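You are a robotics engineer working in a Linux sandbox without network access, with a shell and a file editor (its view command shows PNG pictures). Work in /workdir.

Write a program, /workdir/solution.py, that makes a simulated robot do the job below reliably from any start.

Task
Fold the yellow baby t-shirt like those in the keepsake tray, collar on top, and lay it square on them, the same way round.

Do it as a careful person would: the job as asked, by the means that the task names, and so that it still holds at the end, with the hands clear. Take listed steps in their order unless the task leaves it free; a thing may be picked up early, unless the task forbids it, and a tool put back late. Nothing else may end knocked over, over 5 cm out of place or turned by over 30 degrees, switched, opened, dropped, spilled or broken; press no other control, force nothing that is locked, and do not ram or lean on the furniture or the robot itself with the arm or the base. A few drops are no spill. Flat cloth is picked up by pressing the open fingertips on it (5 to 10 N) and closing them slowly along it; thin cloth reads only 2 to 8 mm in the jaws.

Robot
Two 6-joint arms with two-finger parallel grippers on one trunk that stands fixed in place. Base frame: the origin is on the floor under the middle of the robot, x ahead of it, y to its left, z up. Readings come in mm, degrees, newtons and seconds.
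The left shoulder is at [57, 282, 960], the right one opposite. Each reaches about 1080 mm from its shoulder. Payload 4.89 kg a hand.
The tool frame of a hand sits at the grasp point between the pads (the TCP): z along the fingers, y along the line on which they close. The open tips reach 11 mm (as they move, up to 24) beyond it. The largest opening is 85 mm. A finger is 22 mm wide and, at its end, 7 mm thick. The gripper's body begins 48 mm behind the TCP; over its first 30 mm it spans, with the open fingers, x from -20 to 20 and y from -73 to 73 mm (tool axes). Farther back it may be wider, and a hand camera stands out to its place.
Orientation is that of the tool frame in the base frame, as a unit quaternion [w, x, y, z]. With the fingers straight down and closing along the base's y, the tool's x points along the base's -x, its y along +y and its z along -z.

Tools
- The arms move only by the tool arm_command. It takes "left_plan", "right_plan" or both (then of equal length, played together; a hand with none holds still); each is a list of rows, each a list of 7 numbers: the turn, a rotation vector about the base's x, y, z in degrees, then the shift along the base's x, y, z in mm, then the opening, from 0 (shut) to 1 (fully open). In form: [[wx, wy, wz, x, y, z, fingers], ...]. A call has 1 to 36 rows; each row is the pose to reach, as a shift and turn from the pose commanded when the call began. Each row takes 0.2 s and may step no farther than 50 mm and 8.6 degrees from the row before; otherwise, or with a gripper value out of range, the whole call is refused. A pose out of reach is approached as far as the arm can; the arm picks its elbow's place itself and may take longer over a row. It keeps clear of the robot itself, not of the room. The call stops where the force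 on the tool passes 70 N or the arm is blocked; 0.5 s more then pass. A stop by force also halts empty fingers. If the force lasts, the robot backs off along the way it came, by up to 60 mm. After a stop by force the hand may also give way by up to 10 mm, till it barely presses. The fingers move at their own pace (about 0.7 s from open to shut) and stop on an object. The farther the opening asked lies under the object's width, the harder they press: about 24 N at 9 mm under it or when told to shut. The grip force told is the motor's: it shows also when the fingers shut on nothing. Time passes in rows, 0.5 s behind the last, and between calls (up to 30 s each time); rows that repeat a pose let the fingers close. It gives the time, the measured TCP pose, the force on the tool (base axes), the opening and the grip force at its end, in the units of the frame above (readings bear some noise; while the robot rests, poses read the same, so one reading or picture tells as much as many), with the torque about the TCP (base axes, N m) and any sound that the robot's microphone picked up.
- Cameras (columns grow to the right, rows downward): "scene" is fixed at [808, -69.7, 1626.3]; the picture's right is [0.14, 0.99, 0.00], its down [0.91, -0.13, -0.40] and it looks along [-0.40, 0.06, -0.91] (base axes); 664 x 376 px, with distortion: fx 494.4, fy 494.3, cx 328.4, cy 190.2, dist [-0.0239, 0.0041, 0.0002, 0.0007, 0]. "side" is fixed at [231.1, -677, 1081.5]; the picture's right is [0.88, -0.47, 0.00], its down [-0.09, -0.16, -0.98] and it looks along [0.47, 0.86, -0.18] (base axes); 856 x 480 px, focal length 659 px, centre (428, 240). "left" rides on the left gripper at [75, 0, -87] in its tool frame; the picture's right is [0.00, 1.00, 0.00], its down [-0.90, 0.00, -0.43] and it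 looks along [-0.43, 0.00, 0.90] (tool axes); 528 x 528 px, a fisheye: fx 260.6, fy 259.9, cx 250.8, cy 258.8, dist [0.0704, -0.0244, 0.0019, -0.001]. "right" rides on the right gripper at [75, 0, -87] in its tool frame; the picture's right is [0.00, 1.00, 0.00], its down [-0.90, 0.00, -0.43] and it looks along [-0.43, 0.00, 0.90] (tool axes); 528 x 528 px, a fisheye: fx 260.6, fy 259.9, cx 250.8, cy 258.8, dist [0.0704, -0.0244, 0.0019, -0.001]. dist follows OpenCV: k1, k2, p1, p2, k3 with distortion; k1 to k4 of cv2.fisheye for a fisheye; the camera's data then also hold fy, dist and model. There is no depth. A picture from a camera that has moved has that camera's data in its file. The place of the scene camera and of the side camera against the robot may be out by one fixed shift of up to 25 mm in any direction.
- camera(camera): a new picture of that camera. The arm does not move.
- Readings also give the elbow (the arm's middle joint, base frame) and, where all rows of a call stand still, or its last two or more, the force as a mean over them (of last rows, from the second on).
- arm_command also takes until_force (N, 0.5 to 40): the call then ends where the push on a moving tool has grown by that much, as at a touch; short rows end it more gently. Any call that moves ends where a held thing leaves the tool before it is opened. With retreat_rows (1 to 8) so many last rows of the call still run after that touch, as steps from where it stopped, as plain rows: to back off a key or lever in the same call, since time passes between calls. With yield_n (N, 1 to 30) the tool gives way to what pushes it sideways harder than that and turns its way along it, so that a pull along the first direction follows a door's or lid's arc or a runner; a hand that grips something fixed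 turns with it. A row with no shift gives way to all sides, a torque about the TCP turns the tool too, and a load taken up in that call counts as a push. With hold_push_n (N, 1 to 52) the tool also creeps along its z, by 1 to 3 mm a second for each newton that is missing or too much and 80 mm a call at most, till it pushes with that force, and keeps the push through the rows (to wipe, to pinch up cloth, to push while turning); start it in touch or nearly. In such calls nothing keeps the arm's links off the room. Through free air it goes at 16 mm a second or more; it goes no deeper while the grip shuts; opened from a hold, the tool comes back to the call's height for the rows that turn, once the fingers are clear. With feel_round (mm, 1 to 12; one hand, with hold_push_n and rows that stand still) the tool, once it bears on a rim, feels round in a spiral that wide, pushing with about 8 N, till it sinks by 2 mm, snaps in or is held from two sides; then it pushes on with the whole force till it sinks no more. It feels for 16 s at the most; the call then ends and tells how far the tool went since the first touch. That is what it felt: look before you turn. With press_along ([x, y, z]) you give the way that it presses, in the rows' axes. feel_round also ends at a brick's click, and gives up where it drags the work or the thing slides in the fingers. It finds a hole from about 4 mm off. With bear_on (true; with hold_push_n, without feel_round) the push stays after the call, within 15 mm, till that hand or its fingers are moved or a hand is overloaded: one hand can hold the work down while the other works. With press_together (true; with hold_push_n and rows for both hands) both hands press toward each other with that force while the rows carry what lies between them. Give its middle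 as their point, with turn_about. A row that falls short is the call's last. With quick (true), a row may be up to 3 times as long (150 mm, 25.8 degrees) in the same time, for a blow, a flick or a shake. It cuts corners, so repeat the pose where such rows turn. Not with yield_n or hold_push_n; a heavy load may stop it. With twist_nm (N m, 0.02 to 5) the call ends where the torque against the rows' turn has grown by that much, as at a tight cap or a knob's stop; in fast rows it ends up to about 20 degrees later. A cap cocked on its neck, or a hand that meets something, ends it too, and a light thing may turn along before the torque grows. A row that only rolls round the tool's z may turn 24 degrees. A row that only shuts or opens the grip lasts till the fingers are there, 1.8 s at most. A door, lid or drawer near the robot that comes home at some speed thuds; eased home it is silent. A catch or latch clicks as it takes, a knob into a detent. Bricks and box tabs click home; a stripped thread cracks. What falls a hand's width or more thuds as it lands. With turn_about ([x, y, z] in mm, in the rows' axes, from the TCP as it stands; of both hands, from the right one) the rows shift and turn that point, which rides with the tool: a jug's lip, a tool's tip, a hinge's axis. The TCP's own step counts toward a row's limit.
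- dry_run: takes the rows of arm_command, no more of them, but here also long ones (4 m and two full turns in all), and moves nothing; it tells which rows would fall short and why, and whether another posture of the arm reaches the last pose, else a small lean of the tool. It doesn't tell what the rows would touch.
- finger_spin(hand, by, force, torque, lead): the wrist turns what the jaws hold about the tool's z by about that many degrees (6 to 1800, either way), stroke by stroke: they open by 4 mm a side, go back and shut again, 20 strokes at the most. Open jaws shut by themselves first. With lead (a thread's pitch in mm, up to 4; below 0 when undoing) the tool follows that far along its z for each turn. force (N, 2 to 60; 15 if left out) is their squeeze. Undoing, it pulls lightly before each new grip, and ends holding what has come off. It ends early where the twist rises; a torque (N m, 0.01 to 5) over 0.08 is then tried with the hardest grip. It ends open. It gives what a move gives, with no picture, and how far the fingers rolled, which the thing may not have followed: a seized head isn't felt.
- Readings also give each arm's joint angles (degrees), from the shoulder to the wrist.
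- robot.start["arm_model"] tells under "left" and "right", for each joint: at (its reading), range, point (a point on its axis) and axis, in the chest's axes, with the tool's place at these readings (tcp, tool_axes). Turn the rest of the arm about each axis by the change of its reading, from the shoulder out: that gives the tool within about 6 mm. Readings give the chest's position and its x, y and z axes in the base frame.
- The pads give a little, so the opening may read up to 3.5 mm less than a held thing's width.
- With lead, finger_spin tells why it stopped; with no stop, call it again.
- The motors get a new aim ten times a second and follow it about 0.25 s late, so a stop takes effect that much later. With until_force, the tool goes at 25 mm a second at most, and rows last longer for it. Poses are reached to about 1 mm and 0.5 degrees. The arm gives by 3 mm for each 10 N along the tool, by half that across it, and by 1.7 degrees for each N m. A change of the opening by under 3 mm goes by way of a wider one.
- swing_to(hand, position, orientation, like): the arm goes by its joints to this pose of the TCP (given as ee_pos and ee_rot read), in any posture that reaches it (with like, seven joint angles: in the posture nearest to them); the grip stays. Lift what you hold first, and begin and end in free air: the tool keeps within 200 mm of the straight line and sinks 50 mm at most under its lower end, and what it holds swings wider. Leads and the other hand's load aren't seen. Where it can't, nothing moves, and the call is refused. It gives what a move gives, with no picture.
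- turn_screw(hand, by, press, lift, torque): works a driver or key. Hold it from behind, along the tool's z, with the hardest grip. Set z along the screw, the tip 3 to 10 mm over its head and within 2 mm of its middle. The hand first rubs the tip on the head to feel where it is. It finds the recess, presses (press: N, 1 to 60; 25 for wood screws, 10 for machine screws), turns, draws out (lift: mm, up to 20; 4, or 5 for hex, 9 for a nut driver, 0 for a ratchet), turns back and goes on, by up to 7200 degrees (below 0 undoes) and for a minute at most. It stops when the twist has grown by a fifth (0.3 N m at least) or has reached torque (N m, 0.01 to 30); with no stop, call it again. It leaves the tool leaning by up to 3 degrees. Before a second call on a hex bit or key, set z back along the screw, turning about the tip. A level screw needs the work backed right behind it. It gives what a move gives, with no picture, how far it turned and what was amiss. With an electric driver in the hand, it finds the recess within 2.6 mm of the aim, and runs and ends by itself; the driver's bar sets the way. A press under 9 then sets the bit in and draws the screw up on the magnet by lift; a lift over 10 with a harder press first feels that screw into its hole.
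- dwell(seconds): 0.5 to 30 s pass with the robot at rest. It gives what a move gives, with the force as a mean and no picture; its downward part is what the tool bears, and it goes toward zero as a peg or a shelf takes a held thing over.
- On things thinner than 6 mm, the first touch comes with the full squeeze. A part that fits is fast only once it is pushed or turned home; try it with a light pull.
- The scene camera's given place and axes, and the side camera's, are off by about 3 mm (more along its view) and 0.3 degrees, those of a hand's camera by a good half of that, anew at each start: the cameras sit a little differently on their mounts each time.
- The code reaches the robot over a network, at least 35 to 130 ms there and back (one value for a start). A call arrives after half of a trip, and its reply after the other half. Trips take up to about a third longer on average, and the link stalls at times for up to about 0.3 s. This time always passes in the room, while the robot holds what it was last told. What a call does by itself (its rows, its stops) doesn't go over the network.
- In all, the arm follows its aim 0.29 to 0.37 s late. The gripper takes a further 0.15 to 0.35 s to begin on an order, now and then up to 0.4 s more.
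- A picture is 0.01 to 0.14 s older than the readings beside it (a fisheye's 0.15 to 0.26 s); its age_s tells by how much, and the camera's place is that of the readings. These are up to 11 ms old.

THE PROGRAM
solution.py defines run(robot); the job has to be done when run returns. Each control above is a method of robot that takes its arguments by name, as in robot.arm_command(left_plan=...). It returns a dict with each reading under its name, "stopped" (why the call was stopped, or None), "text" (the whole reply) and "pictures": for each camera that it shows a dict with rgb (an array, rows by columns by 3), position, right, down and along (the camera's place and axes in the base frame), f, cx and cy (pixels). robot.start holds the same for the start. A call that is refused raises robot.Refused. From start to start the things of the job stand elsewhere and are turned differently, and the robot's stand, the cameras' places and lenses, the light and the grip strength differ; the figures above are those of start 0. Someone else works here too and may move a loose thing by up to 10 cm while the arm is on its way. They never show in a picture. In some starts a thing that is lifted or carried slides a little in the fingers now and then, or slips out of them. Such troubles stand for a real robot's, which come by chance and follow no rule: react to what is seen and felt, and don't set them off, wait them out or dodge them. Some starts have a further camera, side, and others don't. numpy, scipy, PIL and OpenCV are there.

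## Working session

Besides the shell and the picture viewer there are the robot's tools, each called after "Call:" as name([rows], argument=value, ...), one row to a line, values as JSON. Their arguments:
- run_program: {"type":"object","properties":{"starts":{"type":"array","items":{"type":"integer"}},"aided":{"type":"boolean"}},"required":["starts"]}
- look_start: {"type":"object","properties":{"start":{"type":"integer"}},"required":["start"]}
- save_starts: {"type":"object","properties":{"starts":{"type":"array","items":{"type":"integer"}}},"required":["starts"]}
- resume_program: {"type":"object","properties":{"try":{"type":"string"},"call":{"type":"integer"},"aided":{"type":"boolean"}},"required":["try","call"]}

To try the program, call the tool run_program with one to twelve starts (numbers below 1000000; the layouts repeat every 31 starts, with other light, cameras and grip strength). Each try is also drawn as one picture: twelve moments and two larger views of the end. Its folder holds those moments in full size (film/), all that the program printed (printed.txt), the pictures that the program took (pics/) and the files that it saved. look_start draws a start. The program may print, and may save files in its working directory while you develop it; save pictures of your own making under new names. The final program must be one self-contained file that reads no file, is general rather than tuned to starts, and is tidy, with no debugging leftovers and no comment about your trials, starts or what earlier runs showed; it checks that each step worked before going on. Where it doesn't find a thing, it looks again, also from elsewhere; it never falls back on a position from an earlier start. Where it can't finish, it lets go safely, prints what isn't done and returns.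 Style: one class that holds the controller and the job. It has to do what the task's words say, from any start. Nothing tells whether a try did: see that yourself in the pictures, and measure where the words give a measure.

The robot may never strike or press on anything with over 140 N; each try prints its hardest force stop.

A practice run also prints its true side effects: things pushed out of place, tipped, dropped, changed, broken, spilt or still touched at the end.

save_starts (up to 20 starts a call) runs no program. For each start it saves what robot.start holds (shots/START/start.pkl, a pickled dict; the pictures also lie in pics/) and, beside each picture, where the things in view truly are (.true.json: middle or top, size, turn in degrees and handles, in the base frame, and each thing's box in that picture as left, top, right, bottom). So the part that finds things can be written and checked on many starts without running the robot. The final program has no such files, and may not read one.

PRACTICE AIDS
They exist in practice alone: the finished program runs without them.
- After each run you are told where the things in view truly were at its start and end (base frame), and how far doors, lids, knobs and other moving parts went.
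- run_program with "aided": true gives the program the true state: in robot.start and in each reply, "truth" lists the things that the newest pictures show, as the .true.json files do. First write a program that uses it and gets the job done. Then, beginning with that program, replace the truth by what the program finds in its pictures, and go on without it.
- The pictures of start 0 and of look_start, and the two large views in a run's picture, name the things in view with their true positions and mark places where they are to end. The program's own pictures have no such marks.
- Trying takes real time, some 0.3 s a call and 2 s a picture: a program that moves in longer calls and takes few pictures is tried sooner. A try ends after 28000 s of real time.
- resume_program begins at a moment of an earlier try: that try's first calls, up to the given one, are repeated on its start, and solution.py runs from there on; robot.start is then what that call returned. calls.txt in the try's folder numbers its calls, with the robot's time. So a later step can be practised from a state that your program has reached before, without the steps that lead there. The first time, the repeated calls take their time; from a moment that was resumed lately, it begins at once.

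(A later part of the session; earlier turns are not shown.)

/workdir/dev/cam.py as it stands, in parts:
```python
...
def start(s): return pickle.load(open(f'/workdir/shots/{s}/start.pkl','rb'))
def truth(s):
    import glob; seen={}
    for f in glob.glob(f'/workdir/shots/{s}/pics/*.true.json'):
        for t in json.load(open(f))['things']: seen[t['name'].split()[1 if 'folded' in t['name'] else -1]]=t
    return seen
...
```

```bash
cd /workdir; ls; ls dev runs; cat dev/base.py dev/cam.py
```

```text
dev
pics
runs
shots
solution.py
start0
dev:
base.py
cam.py
crop.py
e1.py
e2.py
e3.py
e4.py
e5.py
e5lib.py
e6.py
e7.py
mont.py
p1.py
seg.py

runs:
003_start17
004_start0
005_start0
006_start0
007_start0
008_start0
009_start0
010_start0
011_start0
011_start31
011_start62
import time, os, pickle
import numpy as np, cv2
from scipy.spatial.transform import Rotation as Rot, Slerp
HANDS=('left','right')
DOWN=Rot.from_quat([0,1,0,0])
def ori(yaw,tilt=None):
    r=Rot.from_euler('z',yaw,degrees=True)*DOWN
    return r if tilt is None else Rot.from_rotvec(tilt,degrees=True)*r
class Dev:
    def __init__(s,robot):
        s.r=robot; s.last=robot.start; s.t0=time.time()
        s.grip={h:(1.0 if s.last[h+'_opening']>80 else 0.0 if s.last[h+'_opening']<15 else s.last[h+'_opening']/85) for h in HANDS}
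    def pos(s,h): return np.array(s.last[h+'_ee_pos'],float)
    def rot(s,h):
        w,x,y,z=s.last[h+'_ee_rot']; return Rot.from_quat([x,y,z,w])
    def log(s,tag):
        L=s.last
        print(f"[{time.time()-s.t0:6.1f}] {tag} t={L['t']} stop={L['stopped']}",*[f"{h[0]}:{L[h+'_ee_pos']} F{L[h+'_ft_force']} o{L[h+'_opening']} g{L[h+'_grasp_force']}" for h in HANDS],flush=True)
        extra=[x for x in L['text'].split('\n') if not x.startswith(('t:','left','right','chest'))]
        if extra: print('    TEXT',extra)
    def cmd(s,tag,**kw):
        s.last=s.r.arm_command(**kw)
        for h in HANDS:
            if h+'_plan' in kw: s.grip[h]=kw[h+'_plan'][-1][6]
        s.log(tag); return s.last
    def path(s,tag,way,step=45,hold=0,**kw):
        """way: {hand:[(pos,rot|None,grip|None),...]}"""
        n=len(next(iter(way.values())))
        cur={h:(s.pos(h),s.rot(h),s.grip[h]) for h in way}; rows={h:[] for h in way}
        for i in range(n):
            nxt={}
            k=1
            for h in way:
                p,r,g=way[h][i]; p0,r0,g0=cur[h]
                nxt[h]=(p0 if p is None else np.array(p,float),r0 if r is None else r,g0 if g is None else g)
                k=max(k,int(np.ceil(np.linalg.norm(nxt[h][0]-p0)/step-1e-6)),int(np.ceil(np.degrees((nxt[h][1]*r0.inv()).magnitude())/8)))
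            for h in way:
                p0,r0,g0=cur[h]; p,r,g=nxt[h]; rv=(r*r0.inv()).as_rotvec()
                for j in range(1,k+1):
                    f=j/k; rows[h].append((p0+(p-p0)*f,Rot.from_rotvec(rv*f)*r0,g0+(g-g0)*f))
            cur=nxt
        for h in way: rows[h]+= [rows[h][-1]]*hold
        N=len(next(iter(rows.values())))
        for a in range(0,N,36):
            plans={}
            for h in way:
                p0,r0=s.pos(h),s.rot(h)
                plans[h+'_plan']=[[*map(float,(r*r0.inv()).as_rotvec(degrees=True)),*map(float,p-p0),float(np.clip(g,0,1))] for p,r,g in rows[h][a:a+36]]
            s.cmd(tag,**plans,**kw)
            if s.last['stopped']: break
        return s.last
    def look(s,*cams):
        out={}
        for c in cams:
            r=s.r.camera(camera=c); out[c]=r['pictures'][c]
            for t in (r.get('truth') or []):
                if isinstance(t,dict) and 'yellow' in t['name'] and c==cams[0]: print('   truth',{k:v for k,v in t.items() if k not in('name','box')})
        return out
def thing(rep,word):
    T=rep['truth']
    if isinstance(T,dict): T=T['things']
    return next(t for t in T if word in t['name'])
class Frame:
    def __init__(s,o,yaw):
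        s.o=np.array(o[:2],float); s.yaw=yaw; a=np.radians(yaw); s.d=np.array([np.cos(a),np.sin(a)]); s.l=np.array([-s.d[1],s.d[0]])
    def __call__(s,u,v,z): return np.array([*(s.o+u*s.l+v*s.d),z])
    def uv(s,p): q=np.array(p[:2])-s.o; return np.array([q@s.l,q@s.d])
    def ori(s,dyaw=0,lean_u=0,lean_v=0):
        """lean_u>0: wrist towards +u; lean_v>0: wrist towards +v"""
        return ori(s.yaw+dyaw,np.array([*(-lean_u*s.d+lean_v*s.l),0]))
def shirt_frame(rep):
    sh=thing(rep,'yellow'); oc=np.array(sh['own_corners'])[:,:2]
    hem=(oc[0]+oc[1])/2; d=np.array(sh['neck'][:2])-hem
    return Frame(hem,np.degrees(np.arctan2(d[1],d[0])))
def pinch(D,hands,g0,push=7):
    rows=[[0,0,0,0,0,0,g] for g in [g0,g0,g0,g0*.66,g0*.33,0,0]]
    D.cmd('pinch',**{h+'_plan':rows for h in hands},hold_push_n=push)
def tr(D,F):
    try:
        sh=thing(D.r.camera(camera='side' if 'side' in D.r.start['pictures'] else 'right'),'yellow')
        print('  TRUE own',[(*F.uv(c).round().tolist(),c[2]) for c in sh['own_corners']],'neck',F.uv(sh['neck']).round(),sh['neck'][2],'corners',[F.uv(c).round().tolist() for c in sh['corners']],'top',sh['top_z'],'open',sh['lies_open'],flush=True)
    except Exception as e: print('no truth',e)
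import numpy as np, cv2, json, pickle
def project(cam,P):
    P=np.asarray(P,float); q=(P-np.array(cam['position']))@np.array([cam['right'],cam['down'],cam['along']]).T
    x,y,z=q[...,0],q[...,1],q[...,2]; k=np.array(cam.get('dist',[0]*5),float)
    if cam.get('model')=='fisheye':
        r=np.hypot(x,y)+1e-9; t=np.arctan2(r,z); td=t*(1+k[0]*t**2+k[1]*t**4+k[2]*t**6+k[3]*t**8); a,b=x/r*td,y/r*td; ok=t<1.35
    else:
        ok=z>1; z=np.maximum(z,1); a,b=x/z,y/z; r2=a*a+b*b; ok&=r2<1.5; g=1+k[0]*r2+k[1]*r2**2+k[4]*r2**3
        a,b=a*g+2*k[2]*a*b+k[3]*(r2+2*a*a),b*g+k[2]*(r2+2*b*b)+2*k[3]*a*b
    return np.where(ok,cam['f']*a+cam['cx'],-1),np.where(ok,cam.get('fy',cam['f'])*b+cam['cy'],-1)
def top(cam,o,yaw,z,ur,vr,res=1.0):
    a=np.radians(yaw); d=np.array([np.cos(a),np.sin(a)]); l=np.array([-d[1],d[0]])
    U,V=np.meshgrid(np.arange(ur[1],ur[0],-res),np.arange(vr[1],vr[0],-res))
    P=np.dstack([o[0]+U*l[0]+V*d[0],o[1]+U*l[1]+V*d[1],np.full(U.shape,z)])
    x,y=project(cam,P)
    return cv2.remap(cam['rgb'],x.astype('f4'),y.astype('f4'),cv2.INTER_LINEAR)
def load(path):
    c=json.load(open(path+'.json')); c['rgb']=cv2.imread(path+'.png')[:,:,::-1].copy(); return c
def start(s): return pickle.load(open(f'/workdir/shots/{s}/start.pkl','rb'))
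def truth(s):
    import glob; seen={}
    for f in glob.glob(f'/workdir/shots/{s}/pics/*.true.json'):
        for t in json.load(open(f))['things']: seen[t['name'].split()[1 if 'folded' in t['name'] else -1]]=t
    return seen
def grid(im,ur,vr,res=1.0,step=100):
    im=im.copy()
    for u in range(int(np.ceil(ur[0]/step))*step,int(ur[1]),step):
        x=int((ur[1]-u)/res); cv2.line(im,(x,0),(x,8),(255,0,0),1); cv2.putText(im,str(u),(x-12,20),0,.35,(255,0,0))
    for v in range(int(np.ceil(vr[0]/step))*step,int(vr[1]),step):
        y=int((vr[1]-v)/res); cv2.line(im,(0,y),(8,y),(255,0,0),1); cv2.putText(im,str(v),(10,y+4),0,.35,(255,0,0))
    return im
```

```bash
cd /workdir; cat solution.py | sed -n 1,400p; cat dev/p1.py dev/seg.py
```

```text
import time, os, pickle
import numpy as np, cv2
from scipy.spatial.transform import Rotation as Rot, Slerp
HANDS=('left','right')
DOWN=Rot.from_quat([0,1,0,0])
def ori(yaw,tilt=None):
    r=Rot.from_euler('z',yaw,degrees=True)*DOWN
    return r if tilt is None else Rot.from_rotvec(tilt,degrees=True)*r
class Dev:
    def __init__(s,robot):
        s.r=robot; s.last=robot.start; s.t0=time.time()
        s.grip={h:(1.0 if s.last[h+'_opening']>80 else 0.0 if s.last[h+'_opening']<15 else s.last[h+'_opening']/85) for h in HANDS}
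    def pos(s,h): return np.array(s.last[h+'_ee_pos'],float)
    def rot(s,h):
        w,x,y,z=s.last[h+'_ee_rot']; return Rot.from_quat([x,y,z,w])
    def log(s,tag):
        L=s.last
        print(f"[{time.time()-s.t0:6.1f}] {tag} t={L['t']} stop={L['stopped']}",*[f"{h[0]}:{L[h+'_ee_pos']} F{L[h+'_ft_force']} o{L[h+'_opening']} g{L[h+'_grasp_force']}" for h in HANDS],flush=True)
        extra=[x for x in L['text'].split('\n') if not x.startswith(('t:','left','right','chest'))]
        if extra: print('    TEXT',extra)
    def cmd(s,tag,**kw):
        s.last=s.r.arm_command(**kw)
        for h in HANDS:
            if h+'_plan' in kw: s.grip[h]=kw[h+'_plan'][-1][6]
        s.log(tag); return s.last
    def path(s,tag,way,step=45,hold=0,**kw):
        """way: {hand:[(pos,rot|None,grip|None),...]}"""
        n=len(next(iter(way.values())))
        cur={h:(s.pos(h),s.rot(h),s.grip[h]) for h in way}; rows={h:[] for h in way}
        for i in range(n):
            nxt={}
            k=1
            for h in way:
                p,r,g=way[h][i]; p0,r0,g0=cur[h]
                nxt[h]=(p0 if p is None else np.array(p,float),r0 if r is None else r,g0 if g is None else g)
                k=max(k,int(np.ceil(np.linalg.norm(nxt[h][0]-p0)/step-1e-6)),int(np.ceil(np.degrees((nxt[h][1]*r0.inv()).magnitude())/8)))
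            for h in way:
                p0,r0,g0=cur[h]; p,r,g=nxt[h]; rv=(r*r0.inv()).as_rotvec()
                for j in range(1,k+1):
                    f=j/k; rows[h].append((p0+(p-p0)*f,Rot.from_rotvec(rv*f)*r0,g0+(g-g0)*f))
            cur=nxt
        for h in way: rows[h]+= [rows[h][-1]]*hold
        N=len(next(iter(rows.values())))
        for a in range(0,N,36):
            plans={}
            for h in way:
                p0,r0=s.pos(h),s.rot(h)
                plans[h+'_plan']=[[*map(float,(r*r0.inv()).as_rotvec(degrees=True)),*map(float,p-p0),float(np.clip(g,0,1))] for p,r,g in rows[h][a:a+36]]
            s.cmd(tag,**plans,**kw)
            if s.last['stopped']: break
        return s.last
    def look(s,*cams):
        out={}
        for c in cams:
            r=s.r.camera(camera=c); out[c]=r['pictures'][c]
            for t in (r.get('truth') or []):
                if isinstance(t,dict) and 'yellow' in t['name'] and c==cams[0]: print('   truth',{k:v for k,v in t.items() if k not in('name','box')})
        return out
def thing(rep,word):
    T=rep['truth']
    if isinstance(T,dict): T=T['things']
    return next(t for t in T if word in t['name'])
class Frame:
    def __init__(s,o,yaw):
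        s.o=np.array(o[:2],float); s.yaw=yaw; a=np.radians(yaw); s.d=np.array([np.cos(a),np.sin(a)]); s.l=np.array([-s.d[1],s.d[0]])
    def __call__(s,u,v,z): return np.array([*(s.o+u*s.l+v*s.d),z])
    def uv(s,p): q=np.array(p[:2])-s.o; return np.array([q@s.l,q@s.d])
    def ori(s,dyaw=0,lean_u=0,lean_v=0):
        """lean_u>0: wrist towards +u; lean_v>0: wrist towards +v"""
        return ori(s.yaw+dyaw,np.array([*(-lean_u*s.d+lean_v*s.l),0]))
def shirt_frame(rep):
    sh=thing(rep,'yellow'); oc=np.array(sh['own_corners'])[:,:2]
    hem=(oc[0]+oc[1])/2; d=np.array(sh['neck'][:2])-hem
    return Frame(hem,np.degrees(np.arctan2(d[1],d[0])))
def pinch(D,hands,g0,push=7):
    rows=[[0,0,0,0,0,0,g] for g in [g0,g0,g0,g0*.66,g0*.33,0,0]]
    D.cmd('pinch',**{h+'_plan':rows for h in hands},hold_push_n=push)
def tr(D,F):
    try:
        sh=thing(D.r.camera(camera='side' if 'side' in D.r.start['pictures'] else 'right'),'yellow')
        print('  TRUE own',[(*F.uv(c).round().tolist(),c[2]) for c in sh['own_corners']],'neck',F.uv(sh['neck']).round(),sh['neck'][2],'corners',[F.uv(c).round().tolist() for c in sh['corners']],'top',sh['top_z'],'open',sh['lies_open'],flush=True)
    except Exception as e: print('no truth',e)
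import numpy as np, cv2, json, pickle
def project(cam,P):
    P=np.asarray(P,float); q=(P-np.array(cam['position']))@np.array([cam['right'],cam['down'],cam['along']]).T
    x,y,z=q[...,0],q[...,1],q[...,2]; k=np.array(cam.get('dist',[0]*5),float)
    if cam.get('model')=='fisheye':
        r=np.hypot(x,y)+1e-9; t=np.arctan2(r,z); td=t*(1+k[0]*t**2+k[1]*t**4+k[2]*t**6+k[3]*t**8); a,b=x/r*td,y/r*td; ok=t<1.35
    else:
        ok=z>1; z=np.maximum(z,1); a,b=x/z,y/z; r2=a*a+b*b; ok&=r2<1.5; g=1+k[0]*r2+k[1]*r2**2+k[4]*r2**3
        a,b=a*g+2*k[2]*a*b+k[3]*(r2+2*a*a),b*g+k[2]*(r2+2*b*b)+2*k[3]*a*b
    return np.where(ok,cam['f']*a+cam['cx'],-1),np.where(ok,cam.get('fy',cam['f'])*b+cam['cy'],-1)
def top(cam,o,yaw,z,ur,vr,res=1.0):
    a=np.radians(yaw); d=np.array([np.cos(a),np.sin(a)]); l=np.array([-d[1],d[0]])
    U,V=np.meshgrid(np.arange(ur[1],ur[0],-res),np.arange(vr[1],vr[0],-res))
    P=np.dstack([o[0]+U*l[0]+V*d[0],o[1]+U*l[1]+V*d[1],np.full(U.shape,z)])
    x,y=project(cam,P)
    return cv2.remap(cam['rgb'],x.astype('f4'),y.astype('f4'),cv2.INTER_LINEAR)
def load(path):
    c=json.load(open(path+'.json')); c['rgb']=cv2.imread(path+'.png')[:,:,::-1].copy(); return c
def start(s): return pickle.load(open(f'/workdir/shots/{s}/start.pkl','rb'))
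def truth(s):
    import glob; seen={}
    for f in glob.glob(f'/workdir/shots/{s}/pics/*.true.json'):
        for t in json.load(open(f))['things']: seen[t['name'].split()[1 if 'folded' in t['name'] else -1]]=t
    return seen
def grid(im,ur,vr,res=1.0,step=100):
    im=im.copy()
    for u in range(int(np.ceil(ur[0]/step))*step,int(ur[1]),step):
        x=int((ur[1]-u)/res); cv2.line(im,(x,0),(x,8),(255,0,0),1); cv2.putText(im,str(u),(x-12,20),0,.35,(255,0,0))
    for v in range(int(np.ceil(vr[0]/step))*step,int(vr[1]),step):
        y=int((vr[1]-v)/res); cv2.line(im,(0,y),(8,y),(255,0,0),1); cv2.putText(im,str(v),(10,y+4),0,.35,(255,0,0))
    return im
def yellow_mask(im):
    f=cv2.GaussianBlur(im.astype('f4'),(0,0),1.2)+4
    b=np.log(f[...,1]/f[...,2]); lit=f.max(2)>45
    b=np.where(lit,b,0).astype('f4')
    sm=cv2.blur(b,(31,31)); hi=sm.max(); 
    y,x=np.unravel_index(sm.argmax(),sm.shape)
    m=(b>hi-0.35).astype('u1'); n,lab=cv2.connectedComponents(m); m=lab==lab[y,x]
    ring=(cv2.dilate(m.astype('u1'),np.ones((41,41)))>0)&~(cv2.dilate(m.astype('u1'),np.ones((15,15)))>0)&lit
    th=(np.median(b[m])+np.percentile(b[ring],70))/2
    m=cv2.morphologyEx((b>th).astype('u1'),cv2.MORPH_OPEN,np.ones((5,5))); n,lab=cv2.connectedComponents(m); m=(lab==lab[y,x]).astype('u1')
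    cs,_=cv2.findContours(m,cv2.RETR_EXTERNAL,cv2.CHAIN_APPROX_NONE); m[:]=0; cv2.drawContours(m,cs,-1,1,-1)
    return m
def measure(D,G,z,vc,tag,h='right'):
    cam=D.r.camera(camera=h)['pictures'][h]; ur,vr=(-250,250),(vc-230,vc+230)
    im=top(cam,G.o,G.yaw,z,ur,vr); m=yellow_mask(im)
    ys=np.where(m.any(1))[0]; out=[]
    for y in np.linspace(ys[-1]-12,ys[0]+30,7).astype(int):
        xs=np.where(m[y])[0]; out.append(f'v{vr[1]-y}:{ur[1]-xs[0]}/{ur[1]-xs[-1]}={xs[-1]-xs[0]}')
    print('  MEAS',tag,'v',vr[1]-ys[-1],vr[1]-ys[0],*out,flush=True)
    o=grid(im,ur,vr,1,50); cv2.drawContours(o,cv2.findContours(m,cv2.RETR_EXTERNAL,cv2.CHAIN_APPROX_NONE)[0],-1,(255,0,0),1)
    cv2.imwrite(f'top_{tag}.png',o[:,:,::-1])
    Y,X=np.nonzero(m); return m,ur[1]-X,vr[1]-Y
def under(D,F,side,us,g0=0.35,vs=(305,30),lean=(0,30),extra=0,inward=120):
    V=dict(zip(HANDS,vs)); LN=dict(zip(HANDS,lean)); U=dict(zip(HANDS,us))
    W=lambda pts:{h:[(F(side*(U[h]+du),V[h],z-ln*LN[h]*0.1),F.ori(0,side*ln*LN[h]),g) for du,z,ln,g in pts] for h in HANDS}
    D.path('over',W([(0,830,0,g0),(0,767,0,g0)]))
    pinch(D,HANDS,g0)
    D.path('fold',W([(-10,790,0,0),(-inward*.45,855,0,0),(-inward,900,.3,0),(-inward+20,880,.7,0),(-inward+65,825,1,0),(-inward+100,790,1,0),(extra,775,1,0)]),step=22)
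    D.path('open',W([(extra,775,1,0.25),(extra,775,1,0.25),(extra+25,830,1,0.25),(extra+15,900,0,g0)]))
    tr(D,F)
def view(D,F,vc,z,tag):
    D.path('view',{'left':[(F(330,200,980),F.ori(-45),None)],'right':[(F(0,vc+75,1030),F.ori(0),None)]})
    return measure(D,F,z,vc,tag)
def half(D,F,T,zs,vm=176,uu=58,g0=0.4,tilt=7,push=7):
    S={'left':1,'right':-1}
    W=lambda G,pts:{h:[(G(S[h]*uu,v,z),G.ori(-90*S[h],S[h]*tilt,ln),g) for v,z,ln,g in pts] for h in HANDS}
    D.path('over',{h:[(F(S[h]*(uu+60),vm,900),F.ori(-90*S[h],S[h]*tilt),g0)] for h in HANDS})
    D.path('over',W(F,[(vm,830,0,g0),(vm,772,0,g0)]))
    pinch(D,HANDS,g0,push)
    D.path('lift',W(F,[(vm,965,0,0)]),step=30)
    tr(D,F); D.look('left','right')
    D.path('lay',W(T,[(80,zs+215,0,0),(80,zs+191,0,0),(0,zs+106,-15,0),(-60,zs+51,-30,0),(-85,zs+34,-35,0)]),step=20)
    D.path('open',W(T,[(-85,zs+34,-35,.25),(-85,zs+34,-35,.25),(-125,zs+91,-35,.25),(-125,zs+166,0,.25)]))
    tr(D,T)
VAR={0:dict(us=(70,80),g0=.65,uu=55,push=9),31:dict(us=(64,82),g0=.4,uu=58,push=7),62:dict(us=(74,76),g0=.65,uu=45,push=9)}
def run(robot):
    D=Dev(robot); F=shirt_frame(robot.start); v=dict(VAR[int(os.getcwd().split('start')[-1])]); print(v); us=v.pop('us')
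    under(D,F,1,us,extra=60,inward=80)
    sh=thing(robot.camera(camera='side' if 'side' in robot.start['pictures'] else 'scene'),'yellow'); du=F.uv(sh['own_corners'][1])[0]+135
    F=Frame(F(du,0,0),F.yaw)
    under(D,F,-1,us,extra=-5)
    m,u,vv=view(D,F,175,750,'strip')
    k=abs(vv-176)<20; F=Frame(F(u[k].mean(),vv.min(),0),F.yaw); T=Frame(F(0,176,0),F.yaw)
    half(D,F,T,740,**v)
    view(D,T,0,757,'end')
import numpy as np, cv2, time
from cam import project,start,truth
def cloth_pixels(pic):
    f=cv2.GaussianBlur(pic['rgb'].astype('f4'),(0,0),0.8)+4
    lit=f.max(2)>42
    tint=np.where(lit,np.log(f[...,1]/f[...,2]),0).astype('f4')
    smooth=cv2.blur(tint,(15,15)); peak=np.percentile(smooth,99.7)
    core=cv2.morphologyEx((tint>peak-0.3).astype('u1'),cv2.MORPH_OPEN,np.ones((5,5)))
    ring=(cv2.dilate(core,np.ones((25,25)))>cv2.dilate(core,np.ones((9,9))))&lit
    if core.sum()<200 or not ring.any(): return np.zeros_like(tint),lit,0,0
    c,w=np.median(tint[core>0]),np.percentile(tint[ring],75)
    soft=np.clip((tint-w)/(c-w),0,1)
    keep=cv2.dilate(cv2.morphologyEx((soft>.5).astype('u1'),cv2.MORPH_OPEN,np.ones((5,5))),np.ones((5,5)))
    return soft*keep,lit,c,w
def sample(pic,img,P):
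    x,y=project(pic,P); return cv2.remap(img.astype('f4'),x.astype('f4'),y.astype('f4'),cv2.INTER_LINEAR)
if __name__=='__main__':
  tiles=[]
  for s in range(31):
    d=start(s); pics=[d['pictures'][c] for c in('left','right','scene')]
    t0=time.time()
    M=[cloth_pixels(p) for p in pics]
    X,Y=np.meshgrid(np.arange(100,1200,8.),np.arange(-900,900,8.),indexing='ij')
    best=[]
    for z in range(550,960,10):
        P=np.dstack([X,Y,np.full(X.shape,z)])
        c=np.array([sample(p,m[0],P) for p,m in zip(pics,M)]); k=np.array([sample(p,m[1],P) for p,m in zip(pics,M)])>.99
        both=either=0
        for i,j in((0,1),(0,2),(1,2)):
            kk=k[i]&k[j]; both+=np.minimum(c[i],c[j])[kk].sum(); either+=np.maximum(c[i],c[j])[kk].sum()
        best.append((both/(either+20),z))
    iou,z=max(best); P=np.dstack([X,Y,np.full(X.shape,z)])
    m=np.max([sample(p,m[0],P) for p,m in zip(pics,M)],0)>.5
    T=truth(s)['t-shirt']
    print(s,z,round(iou,2),np.round([X[m].mean()-T['centre'][0],Y[m].mean()-T['centre'][1]]),m.sum()*64,[(round(float(a[2]),2),round(float(a[3]),2)) for a in M],round(time.time()-t0,1))
def yellow_mask(im):
    f=cv2.GaussianBlur(im.astype('f4'),(0,0),1.2)+4
    b=np.log(f[...,1]/f[...,2]); lit=f.max(2)>45
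    b=np.where(lit,b,0).astype('f4')
    sm=cv2.blur(b,(31,31)); hi=sm.max(); 
    y,x=np.unravel_index(sm.argmax(),sm.shape)
    m=(b>hi-0.35).astype('u1'); n,lab=cv2.connectedComponents(m); m=lab==lab[y,x]
    ring=(cv2.dilate(m.astype('u1'),np.ones((41,41)))>0)&~(cv2.dilate(m.astype('u1'),np.ones((15,15)))>0)&lit
    th=(np.median(b[m])+np.percentile(b[ring],70))/2
    m=cv2.morphologyEx((b>th).astype('u1'),cv2.MORPH_OPEN,np.ones((5,5))); n,lab=cv2.connectedComponents(m); m=(lab==lab[y,x]).astype('u1')
    cs,_=cv2.findContours(m,cv2.RETR_EXTERNAL,cv2.CHAIN_APPROX_NONE); m[:]=0; cv2.drawContours(m,cs,-1,1,-1)
    return m
def measure(D,G,z,vc,tag,h='right'):
    cam=D.r.camera(camera=h)['pictures'][h]; ur,vr=(-250,250),(vc-230,vc+230)
    im=top(cam,G.o,G.yaw,z,ur,vr); m=yellow_mask(im)
    ys=np.where(m.any(1))[0]; out=[]
    for y in np.linspace(ys[-1]-12,ys[0]+30,7).astype(int):
        xs=np.where(m[y])[0]; out.append(f'v{vr[1]-y}:{ur[1]-xs[0]}/{ur[1]-xs[-1]}={xs[-1]-xs[0]}')
    print('  MEAS',tag,'v',vr[1]-ys[-1],vr[1]-ys[0],*out,flush=True)
    o=grid(im,ur,vr,1,50); cv2.drawContours(o,cv2.findContours(m,cv2.RETR_EXTERNAL,cv2.CHAIN_APPROX_NONE)[0],-1,(255,0,0),1)
    cv2.imwrite(f'top_{tag}.png',o[:,:,::-1])
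    Y,X=np.nonzero(m); return m,ur[1]-X,vr[1]-Y
```

```bash
cd /workdir; cat shots/0/pics/*scene*.true.json | python3 -m json.tool | tr -d '\n ' | head -c 5000; echo; ls shots/0/pics; cat dev/e5.py; cat dev/e5lib.py; cat dev/crop.py dev/mont.py
```

```text
{"time_s":0.0,"things":[{"name":"yellowbabyt-shirt","centre":[641.0,64.0,742.0],"corners":[[418.0,24.0,742.0],[614.0,-161.0,744.0],[853.0,-15.0,743.0],[549.0,271.0,743.0]],"top_z":749.0,"own_corners":[[418.0,24.0,742.0],[614.0,-161.0,744.0],[853.0,-15.0,743.0],[549.0,271.0,743.0]],"lies_open":1.0,"neck":[751.0,181.0,742.0],"box":[263,180,491,384]},{"name":"foldedcreambabytop","centre":[877.0,-264.0,774.0],"size":[163.0,178.0,20.0],"yaw":-34.0,"tilt":0,"foot_top_z":[764.0,784.0]},{"name":"foldedbluebabytop","centre":[876.0,-254.0,754.0],"size":[163.0,178.0,20.0],"yaw":-36.0,"tilt":0,"foot_top_z":[742.0,766.0]},{"name":"creamkeepsaketray","centre":[877.0,-259.0,752.0],"size":[200.0,220.0,25.0],"yaw":-35.0,"tilt":0,"foot_top_z":[740.0,765.0],"box":[181,373,209,384]}]}
000_left.json
000_left.png
000_left.true.json
000_right.json
000_right.png
000_right.true.json
000_scene.json
000_scene.png
000_scene.true.json
000_side.json
000_side.png
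000_side.true.json
def run(robot):
    D=Dev(robot); F=shirt_frame(robot.start)
    under(D,F,1,80,extra=110,inward=60)
    sh=thing(robot.camera(camera='side'),'yellow'); du=F.uv(sh['own_corners'][1])[0]+135
    print('shift',du)
    F=Frame(F(du,0,0),F.yaw)
    under(D,F,-1,80,extra=-5)
    T=Frame((877,-259),55)
    D.path('away',{'left':[(F(150,150,1000),F.ori(-90),1)],'right':[(T(-20,0,1000),T.ori(90,15),1)]})
    D.look('left','right')
    h='right'; R=T.ori(90,30)
    D.path('totray',{h:[(T(-135,0,830),R,1),(T(-135,0,762),R,1)]})
    D.path('push',{h:[(T(-114+60,0,762),R,1)]},step=12,hold=2)
    D.path('push',{h:[(T(-114+130,0,762),R,1)]},step=12,hold=2)
    D.path('up',{h:[(T(-130+130,0,762),R,1),(T(-130+130,0,850),R,1),(T(110,0,1000),T.ori(90),1)]})
    T=tray_frame(D)
    half(D,Frame(F(5,0,0),F.yaw),T)
    D.look('right','left')
def under(D,F,side,u0,g0=0.35,vs=(305,30),lean=(0,30),extra=0,inward=120):
    V=dict(zip(HANDS,vs)); LN=dict(zip(HANDS,lean))
    W=lambda pts:{h:[(F(side*(u0+du),V[h],z-ln*LN[h]*0.1),F.ori(0,side*ln*LN[h]),g) for du,z,ln,g in pts] for h in HANDS}
    D.path('over',W([(0,830,0,g0),(0,768,0,g0)]))
    pinch(D,HANDS,g0)
    D.path('fold',W([(-10,790,0,0),(-inward*.45,855,0,0),(-inward,900,.3,0),(-inward+20,880,.7,0),(-inward+65,825,1,0),(-inward+100,790,1,0),(extra,775,1,0)]),step=22)
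    D.path('open',W([(extra,775,1,0.25),(extra,775,1,0.25),(extra+25,830,1,0.25),(extra+15,900,0,g0)]))
    tr(D,F)
def tray_frame(D):
    t=thing(D.r.camera(camera='right'),'cream baby'); print('  stack',t['centre'],t['yaw'])
    return Frame(t['centre'],t['yaw']+90)
def half(D,F,T,vm=176,uu=58,g0=0.4,tilt=12):
    S={'left':1,'right':-1}
    W=lambda G,pts:{h:[(G(S[h]*uu,v,z),G.ori(-90*S[h],S[h]*tilt,ln),g) for v,z,ln,g in pts] for h in HANDS}
    D.path('over',{h:[(F(S[h]*(uu+90),vm,900),F.ori(-90*S[h],S[h]*tilt),g0)] for h in HANDS})
    D.path('over',W(F,[(vm,830,0,g0),(vm,775,0,g0)]))
    pinch(D,HANDS,g0)
    D.path('lift',W(F,[(vm,1010,0,0)]),step=30)
    tr(D,F)
    D.path('carry',W(T,[(80,1010,0,0),(80,975,0,0)]),step=35,hold=2)
    tr(D,T)
    D.path('lay',W(T,[(0,890,-15,0)]),step=20)
    tr(D,T)
    D.path('lay',W(T,[(-60,835,-30,0),(-85,818,-35,0)]),step=15)
    tr(D,T)
    D.path('open',W(T,[(-85,818,-35,.25),(-85,818,-35,.25),(-125,875,-35,.25),(-125,950,0,.25)]))
    tr(D,T)
import sys,glob,cv2,numpy as np,os
# crop.py run cols w x0,y0,x1,y1 patterns...
run=glob.glob(f'/workdir/runs/{int(sys.argv[1]):03d}_*')[0]; cols=int(sys.argv[2]); w=int(sys.argv[3])
ims=[];box=None
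for p in sys.argv[4:]:
    if ',' in p: box=list(map(int,p.split(','))); continue
    for f in sorted(glob.glob(f'{run}/pics/{p}.png')) or sorted(glob.glob(f'{run}/{p}.png')):
        im=cv2.imread(f)
        if box: im=im[box[1]:box[3],box[0]:box[2]]
        im=cv2.resize(im,(w,int(im.shape[0]*w/im.shape[1])),interpolation=cv2.INTER_CUBIC if w>im.shape[1] else cv2.INTER_AREA)
        cv2.putText(im,os.path.basename(f)[:-4],(5,18),0,0.55,(0,0,255),2); ims.append(im)
rows=[]
for i in range(0,len(ims),cols):
    r=ims[i:i+cols]; H=max(x.shape[0] for x in r)
    rows.append(np.hstack([np.pad(x,((0,H-x.shape[0]),(0,0),(0,0))) for x in r]+[np.zeros((H,w,3),np.uint8)]*(cols-len(r))))
cv2.imwrite('/workdir/pics/a.png',np.vstack(rows))
import sys,glob,cv2,numpy as np,os
def mont(files,out,cols=2,w=800):
    ims=[]
    for f in files:
        im=cv2.imread(f); h=int(im.shape[0]*w/im.shape[1]); im=cv2.resize(im,(w,h),interpolation=cv2.INTER_AREA if w<im.shape[1] else cv2.INTER_CUBIC)
        cv2.putText(im,os.path.basename(f)[:-4],(5,18),0,0.55,(0,0,255),2); ims.append(im)
    rows=[]
    for i in range(0,len(ims),cols):
        r=ims[i:i+cols]; H=max(x.shape[0] for x in r)
        r=[np.pad(x,((0,H-x.shape[0]),(0,0),(0,0))) for x in r]+[np.zeros((H,w,3),np.uint8)]*(cols-len(r))
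        rows.append(np.hstack(r))
    cv2.imwrite(out,np.vstack(rows))
if __name__=='__main__':
    run=glob.glob(f'/workdir/runs/{int(sys.argv[1]):03d}_*')[0]; cols=int(sys.argv[2]); w=int(sys.argv[3])
    files=[]
    for p in sys.argv[4:]: files+=sorted(glob.glob(f'{run}/pics/{p}.png')) or sorted(glob.glob(f'{run}/{p}.png'))
    mont(files,'/workdir/pics/a.png',cols,w); print(len(files))
```

View /workdir/start0/pics/000_scene.png

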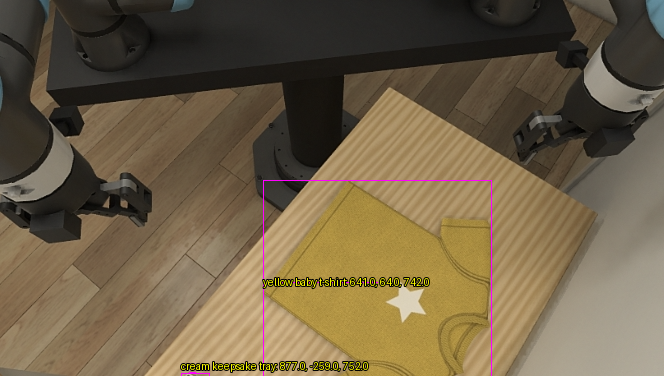

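View /workdir/start0/pics/000_side.png

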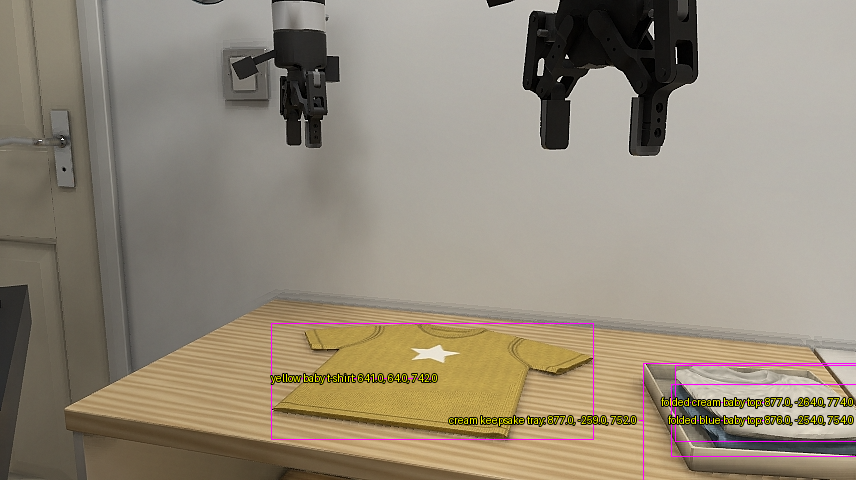

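```bash
cd /workdir/dev; cat > tab.py <<'E'
from cam import *
import numpy as np
for s in range(31):
    T=truth(s); d=start(s)
    sh=T['t-shirt']; oc=np.array(sh['own_corners'])[:,:2]; hem=(oc[0]+oc[1])/2; dd=np.array(sh['neck'][:2])-hem
    tr=T.get('tray'); 
    print(s,'hem',hem.round(),'yaw',round(np.degrees(np.arctan2(dd[1],dd[0]))),'tray',tr and tr['centre'][:2],tr and tr['yaw']+90,'L',np.round(d['left_ee_pos']),'R',np.round(d['right_ee_pos']),'chest',d['chest position'],list(d['pictures']),[k for k in T if k not in('t-shirt','tray','cream','blue')])
print(d.keys()); print(d['arm_model'])
E
python3 tab.py
```

```text
0 hem [516. -68.] yaw 47 tray [877.0, -259.0] 55.0 L [ 547.  276. 1038.] R [ 573. -316. 1058.] chest [0.1, 0.1, 960.1] ['scene', 'right', 'left', 'side'] []
1 hem [552. -94.] yaw 41 tray None None L [576. 211. 995.] R [ 605. -255. 1039.] chest [-0.1, 0.1, 960.0] ['scene', 'right', 'left', 'side'] []
2 hem [488.  14.] yaw 37 tray None None L [ 484.  284. 1046.] R [ 538. -156. 1055.] chest [0.1, 0.1, 960.1] ['scene', 'right', 'left', 'side'] []
3 hem [ 539. -116.] yaw 35 tray [962.0, -238.0] 35.0 L [ 663.  225. 1067.] R [ 651. -261.  975.] chest [0.0, 0.1, 959.8] ['scene', 'right', 'left', 'side'] []
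4 hem [ 570. -102.] yaw 61 tray [871.0, -261.0] 35.0 L [ 634.  215. 1057.] R [ 611. -274. 1044.] chest [0.0, 0.1, 960.1] ['scene', 'right', 'left', 'side'] []
5 hem [453. -62.] yaw 47 tray [839.0, -218.0] 52.0 L [ 524.  201. 1021.] R [ 617. -293. 1019.] chest [-0.0, 0.1, 960.0] ['scene', 'right', 'left', 'side'] []
6 hem [524.  20.] yaw 39 tray None None L [ 547.  396. 1046.] R [ 550. -111. 1039.] chest [0.0, -0.0, 959.9] ['scene', 'right', 'left', 'side'] []
7 hem [ 493. -116.] yaw 47 tray [861.0, -264.0] 34.0 L [ 525.  197. 1053.] R [ 522. -204.  985.] chest [0.1, 0.2, 959.9] ['scene', 'right', 'left', 'side'] []
8 hem [ 349. -351.] yaw 0 tray [419.0, -716.0] 3.0 L [ 556.  -74. 1056.] R [ 415. -478.  992.] chest [-0.1, -0.1, 959.8] ['scene', 'right', 'left', 'side'] []
9 hem [ 580. -184.] yaw 51 tray None None L [ 527.  190. 1012.] R [ 588. -263. 1028.] chest [0.1, -0.1, 959.9] ['scene', 'right', 'left', 'side'] []
10 hem [440.   1.] yaw 34 tray [838.0, -235.0] 46.0 L [ 589.  309. 1045.] R [ 693. -211.  973.] chest [-0.1, 0.0, 960.0] ['scene', 'right', 'left', 'side'] []
11 hem [ 564. -116.] yaw 44 tray [950.0, -237.0] 52.0 L [592. 234. 987.] R [ 713. -375. 1015.] chest [-0.0, -0.2, 960.0] ['scene', 'right', 'left', 'side'] []
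12 hem [552. -90.] yaw 45 tray [907.0, -226.0] 50.0 L [ 617.  194. 1030.] R [ 702. -363. 1046.] chest [-0.0, 0.0, 960.1] ['scene', 'right', 'left', 'side'] []
13 hem [556. -96.] yaw 58 tray [880.0, -244.0] 52.0 L [596. 280. 976.] R [ 623. -218.  974.] chest [-0.1, -0.0, 960.0] ['scene', 'right', 'left', 'side'] []
14 hem [526. -59.] yaw 45 tray [912.0, -214.0] 47.0 L [ 616.  239. 1014.] R [ 693. -266.  989.] chest [-0.1, 0.1, 959.9] ['scene', 'right', 'left', 'side'] []
15 hem [512. -83.] yaw 35 tray None None L [ 553.  270. 1008.] R [ 567. -293. 1015.] chest [0.1, 0.1, 960.2] ['scene', 'right', 'left', 'side'] []
16 hem [478. -28.] yaw 48 tray [902.0, -172.0] 47.0 L [ 500.  253. 1064.] R [ 686. -322. 1067.] chest [0.1, 0.0, 960.1] ['scene', 'right', 'left', 'side'] []
17 hem [ 297. -354.] yaw 3 tray [456.0, -694.0] 10.0 L [ 557.  -64. 1021.] R [ 502. -545. 1016.] chest [0.0, -0.1, 960.1] ['scene', 'right', 'left', 'side'] []
18 hem [476. -64.] yaw 52 tray [847.0, -218.0] 46.0 L [602. 267. 988.] R [ 676. -172.  996.] chest [-0.1, 0.0, 959.8] ['scene', 'right', 'left', 'side'] []
19 hem [ 293. -272.] yaw -9 tray [432.0, -695.0] 3.0 L [ 560.   -9. 1066.] R [ 449. -511. 1050.] chest [0.0, -0.0, 959.8] ['scene', 'right', 'left', 'side'] []
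20 hem [ 546. -156.] yaw 45 tray [944.0, -332.0] 34.0 L [ 545.  129. 1070.] R [ 624. -325. 1028.] chest [0.1, 0.1, 960.0] ['scene', 'right', 'left', 'side'] []
21 hem [506. -94.] yaw 38 tray [868.0, -248.0] 50.0 L [ 509.  233. 1000.] R [ 582. -244. 1024.] chest [0.1, 0.0, 960.2] ['scene', 'right', 'left', 'side'] []
22 hem [ 526. -148.] yaw 45 tray None None L [ 626.  230. 1068.] R [ 511. -230. 1064.] chest [0.1, -0.0, 960.1] ['scene', 'right', 'left', 'side'] []
23 hem [ 573. -100.] yaw 49 tray [909.0, -244.0] 47.0 L [ 634.  249. 1049.] R [ 603. -332. 1027.] chest [-0.0, -0.0, 960.0] ['scene', 'right', 'left', 'side'] []
24 hem [454. -50.] yaw 39 tray None None L [ 640.  197. 1026.] R [ 560. -278. 1044.] chest [-0.1, -0.1, 959.8] ['scene', 'right', 'left', 'side'] []
25 hem [515.  14.] yaw 40 tray [902.0, -172.0] 53.0 L [ 505.  347. 1036.] R [ 624. -125.  974.] chest [-0.1, -0.0, 960.1] ['scene', 'right', 'left', 'side'] []
26 hem [ 517. -100.] yaw 53 tray [924.0, -218.0] 39.0 L [496. 260. 987.] R [ 599. -237. 1004.] chest [-0.1, -0.0, 960.0] ['scene', 'right', 'left', 'side'] []
27 hem [482. -46.] yaw 36 tray [862.0, -283.0] 50.0 L [605. 213. 998.] R [ 680. -286. 1058.] chest [-0.1, -0.0, 960.1] ['scene', 'right', 'left', 'side'] []
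28 hem [512. -97.] yaw 43 tray [911.0, -235.0] 45.0 L [656. 245. 992.] R [ 688. -328. 1025.] chest [0.0, 0.0, 959.8] ['scene', 'right', 'left', 'side'] []
29 hem [538. -82.] yaw 47 tray [916.0, -249.0] 45.0 L [ 502.  248. 1050.] R [ 697. -320. 1049.] chest [0.2, -0.1, 959.8] ['scene', 'right', 'left', 'side'] []
30 hem [508. -22.] yaw 34 tray None None L [632. 381. 982.] R [ 531. -180. 1063.] chest [-0.0, 0.0, 959.9] ['scene', 'right', 'left', 'side'] []
dict_keys(['stopped', 'text', 't', 'left_ee_pos', 'left_ee_rot', 'left_ft_force', 'left_torque', 'left_opening', 'left_grasp_force', 'left_joint angles', 'left_elbow', 'right_ee_pos', 'right_ee_rot', 'right_ft_force', 'right_torque', 'right_opening', 'right_grasp_force', 'right_joint angles', 'right_elbow', 'chest position', 'chest axes', 'pictures', 'arm_model'])
{'left': {'at': [-9.59, 12.97, 0.0, 99.58, 112.55, 89.99, -9.58], 'range': [[-170.0, 170.0], [-95.0, 112.0], [0.0, 0.0], [2.0, 164.0], [-66.0, 273.0], [-170.0, 170.0], [-175.0, 175.0]], 'point': [[60.0, 420.0, 0.0], [83.0, 283.9, 0.0], [83.0, 283.9, 0.0], [155.2, 429.0, 414.2], [512.2, 489.3, 263.8], [533.3, 364.0, 263.8], [631.9, 380.7, 163.9]], 'axis': [[0.0, 0.0, -1.0], [-0.1665, 0.986, 0.0], [0.0, 0.0, 0.0], [-0.1665, 0.986, 0.0], [0.1665, -0.986, 0.0], [0.986, 0.1665, 0.0001], [-0.0001, 0.0001, 1.0]], 'slides': [False, False, False, False, False, False, False], 'tcp': [631.9, 380.7, 21.8], 'tool_axes': [[-1.0, -0.0001, -0.0001], [-0.0001, 1.0, -0.0001], [0.0001, -0.0001, -1.0]]}, 'right': {'at': [12.35, 3.73, 0.0, 97.97, 101.71, 89.99, 12.35], 'range': [[-170.0, 170.0], [-95.0, 112.0], [0.0, 0.0], [2.0, 164.0], [-66.0, 273.0], [-170.0, 170.0], [-175.0, 175.0]], 'point': [[60.0, -420.0, 0.0], [30.5, -285.2, 0.0], [30.5, -285.2, 0.0], [85.5, -407.3, 424.1],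 [460.5, -325.1, 344.6], [433.3, -201.1, 344.6], [531.0, -179.7, 244.6]], 'axis': [[0.0, 0.0, 1.0], [-0.2139, 0.9768, 0.0], [0.0, 0.0, 0.0], [-0.2139, 0.9768, 0.0], [0.2139, -0.9768, 0.0], [-0.9768, -0.2139, -0.0001], [0.0001, 0.0001, -1.0]], 'slides': [False, False, False, False, False, False, False], 'tcp': [531.0, -179.6, 102.6], 'tool_axes': [[-1.0, 0.0, -0.0001], [0.0, 1.0, 0.0001], [0.0001, 0.0001, -1.0]]}}
```

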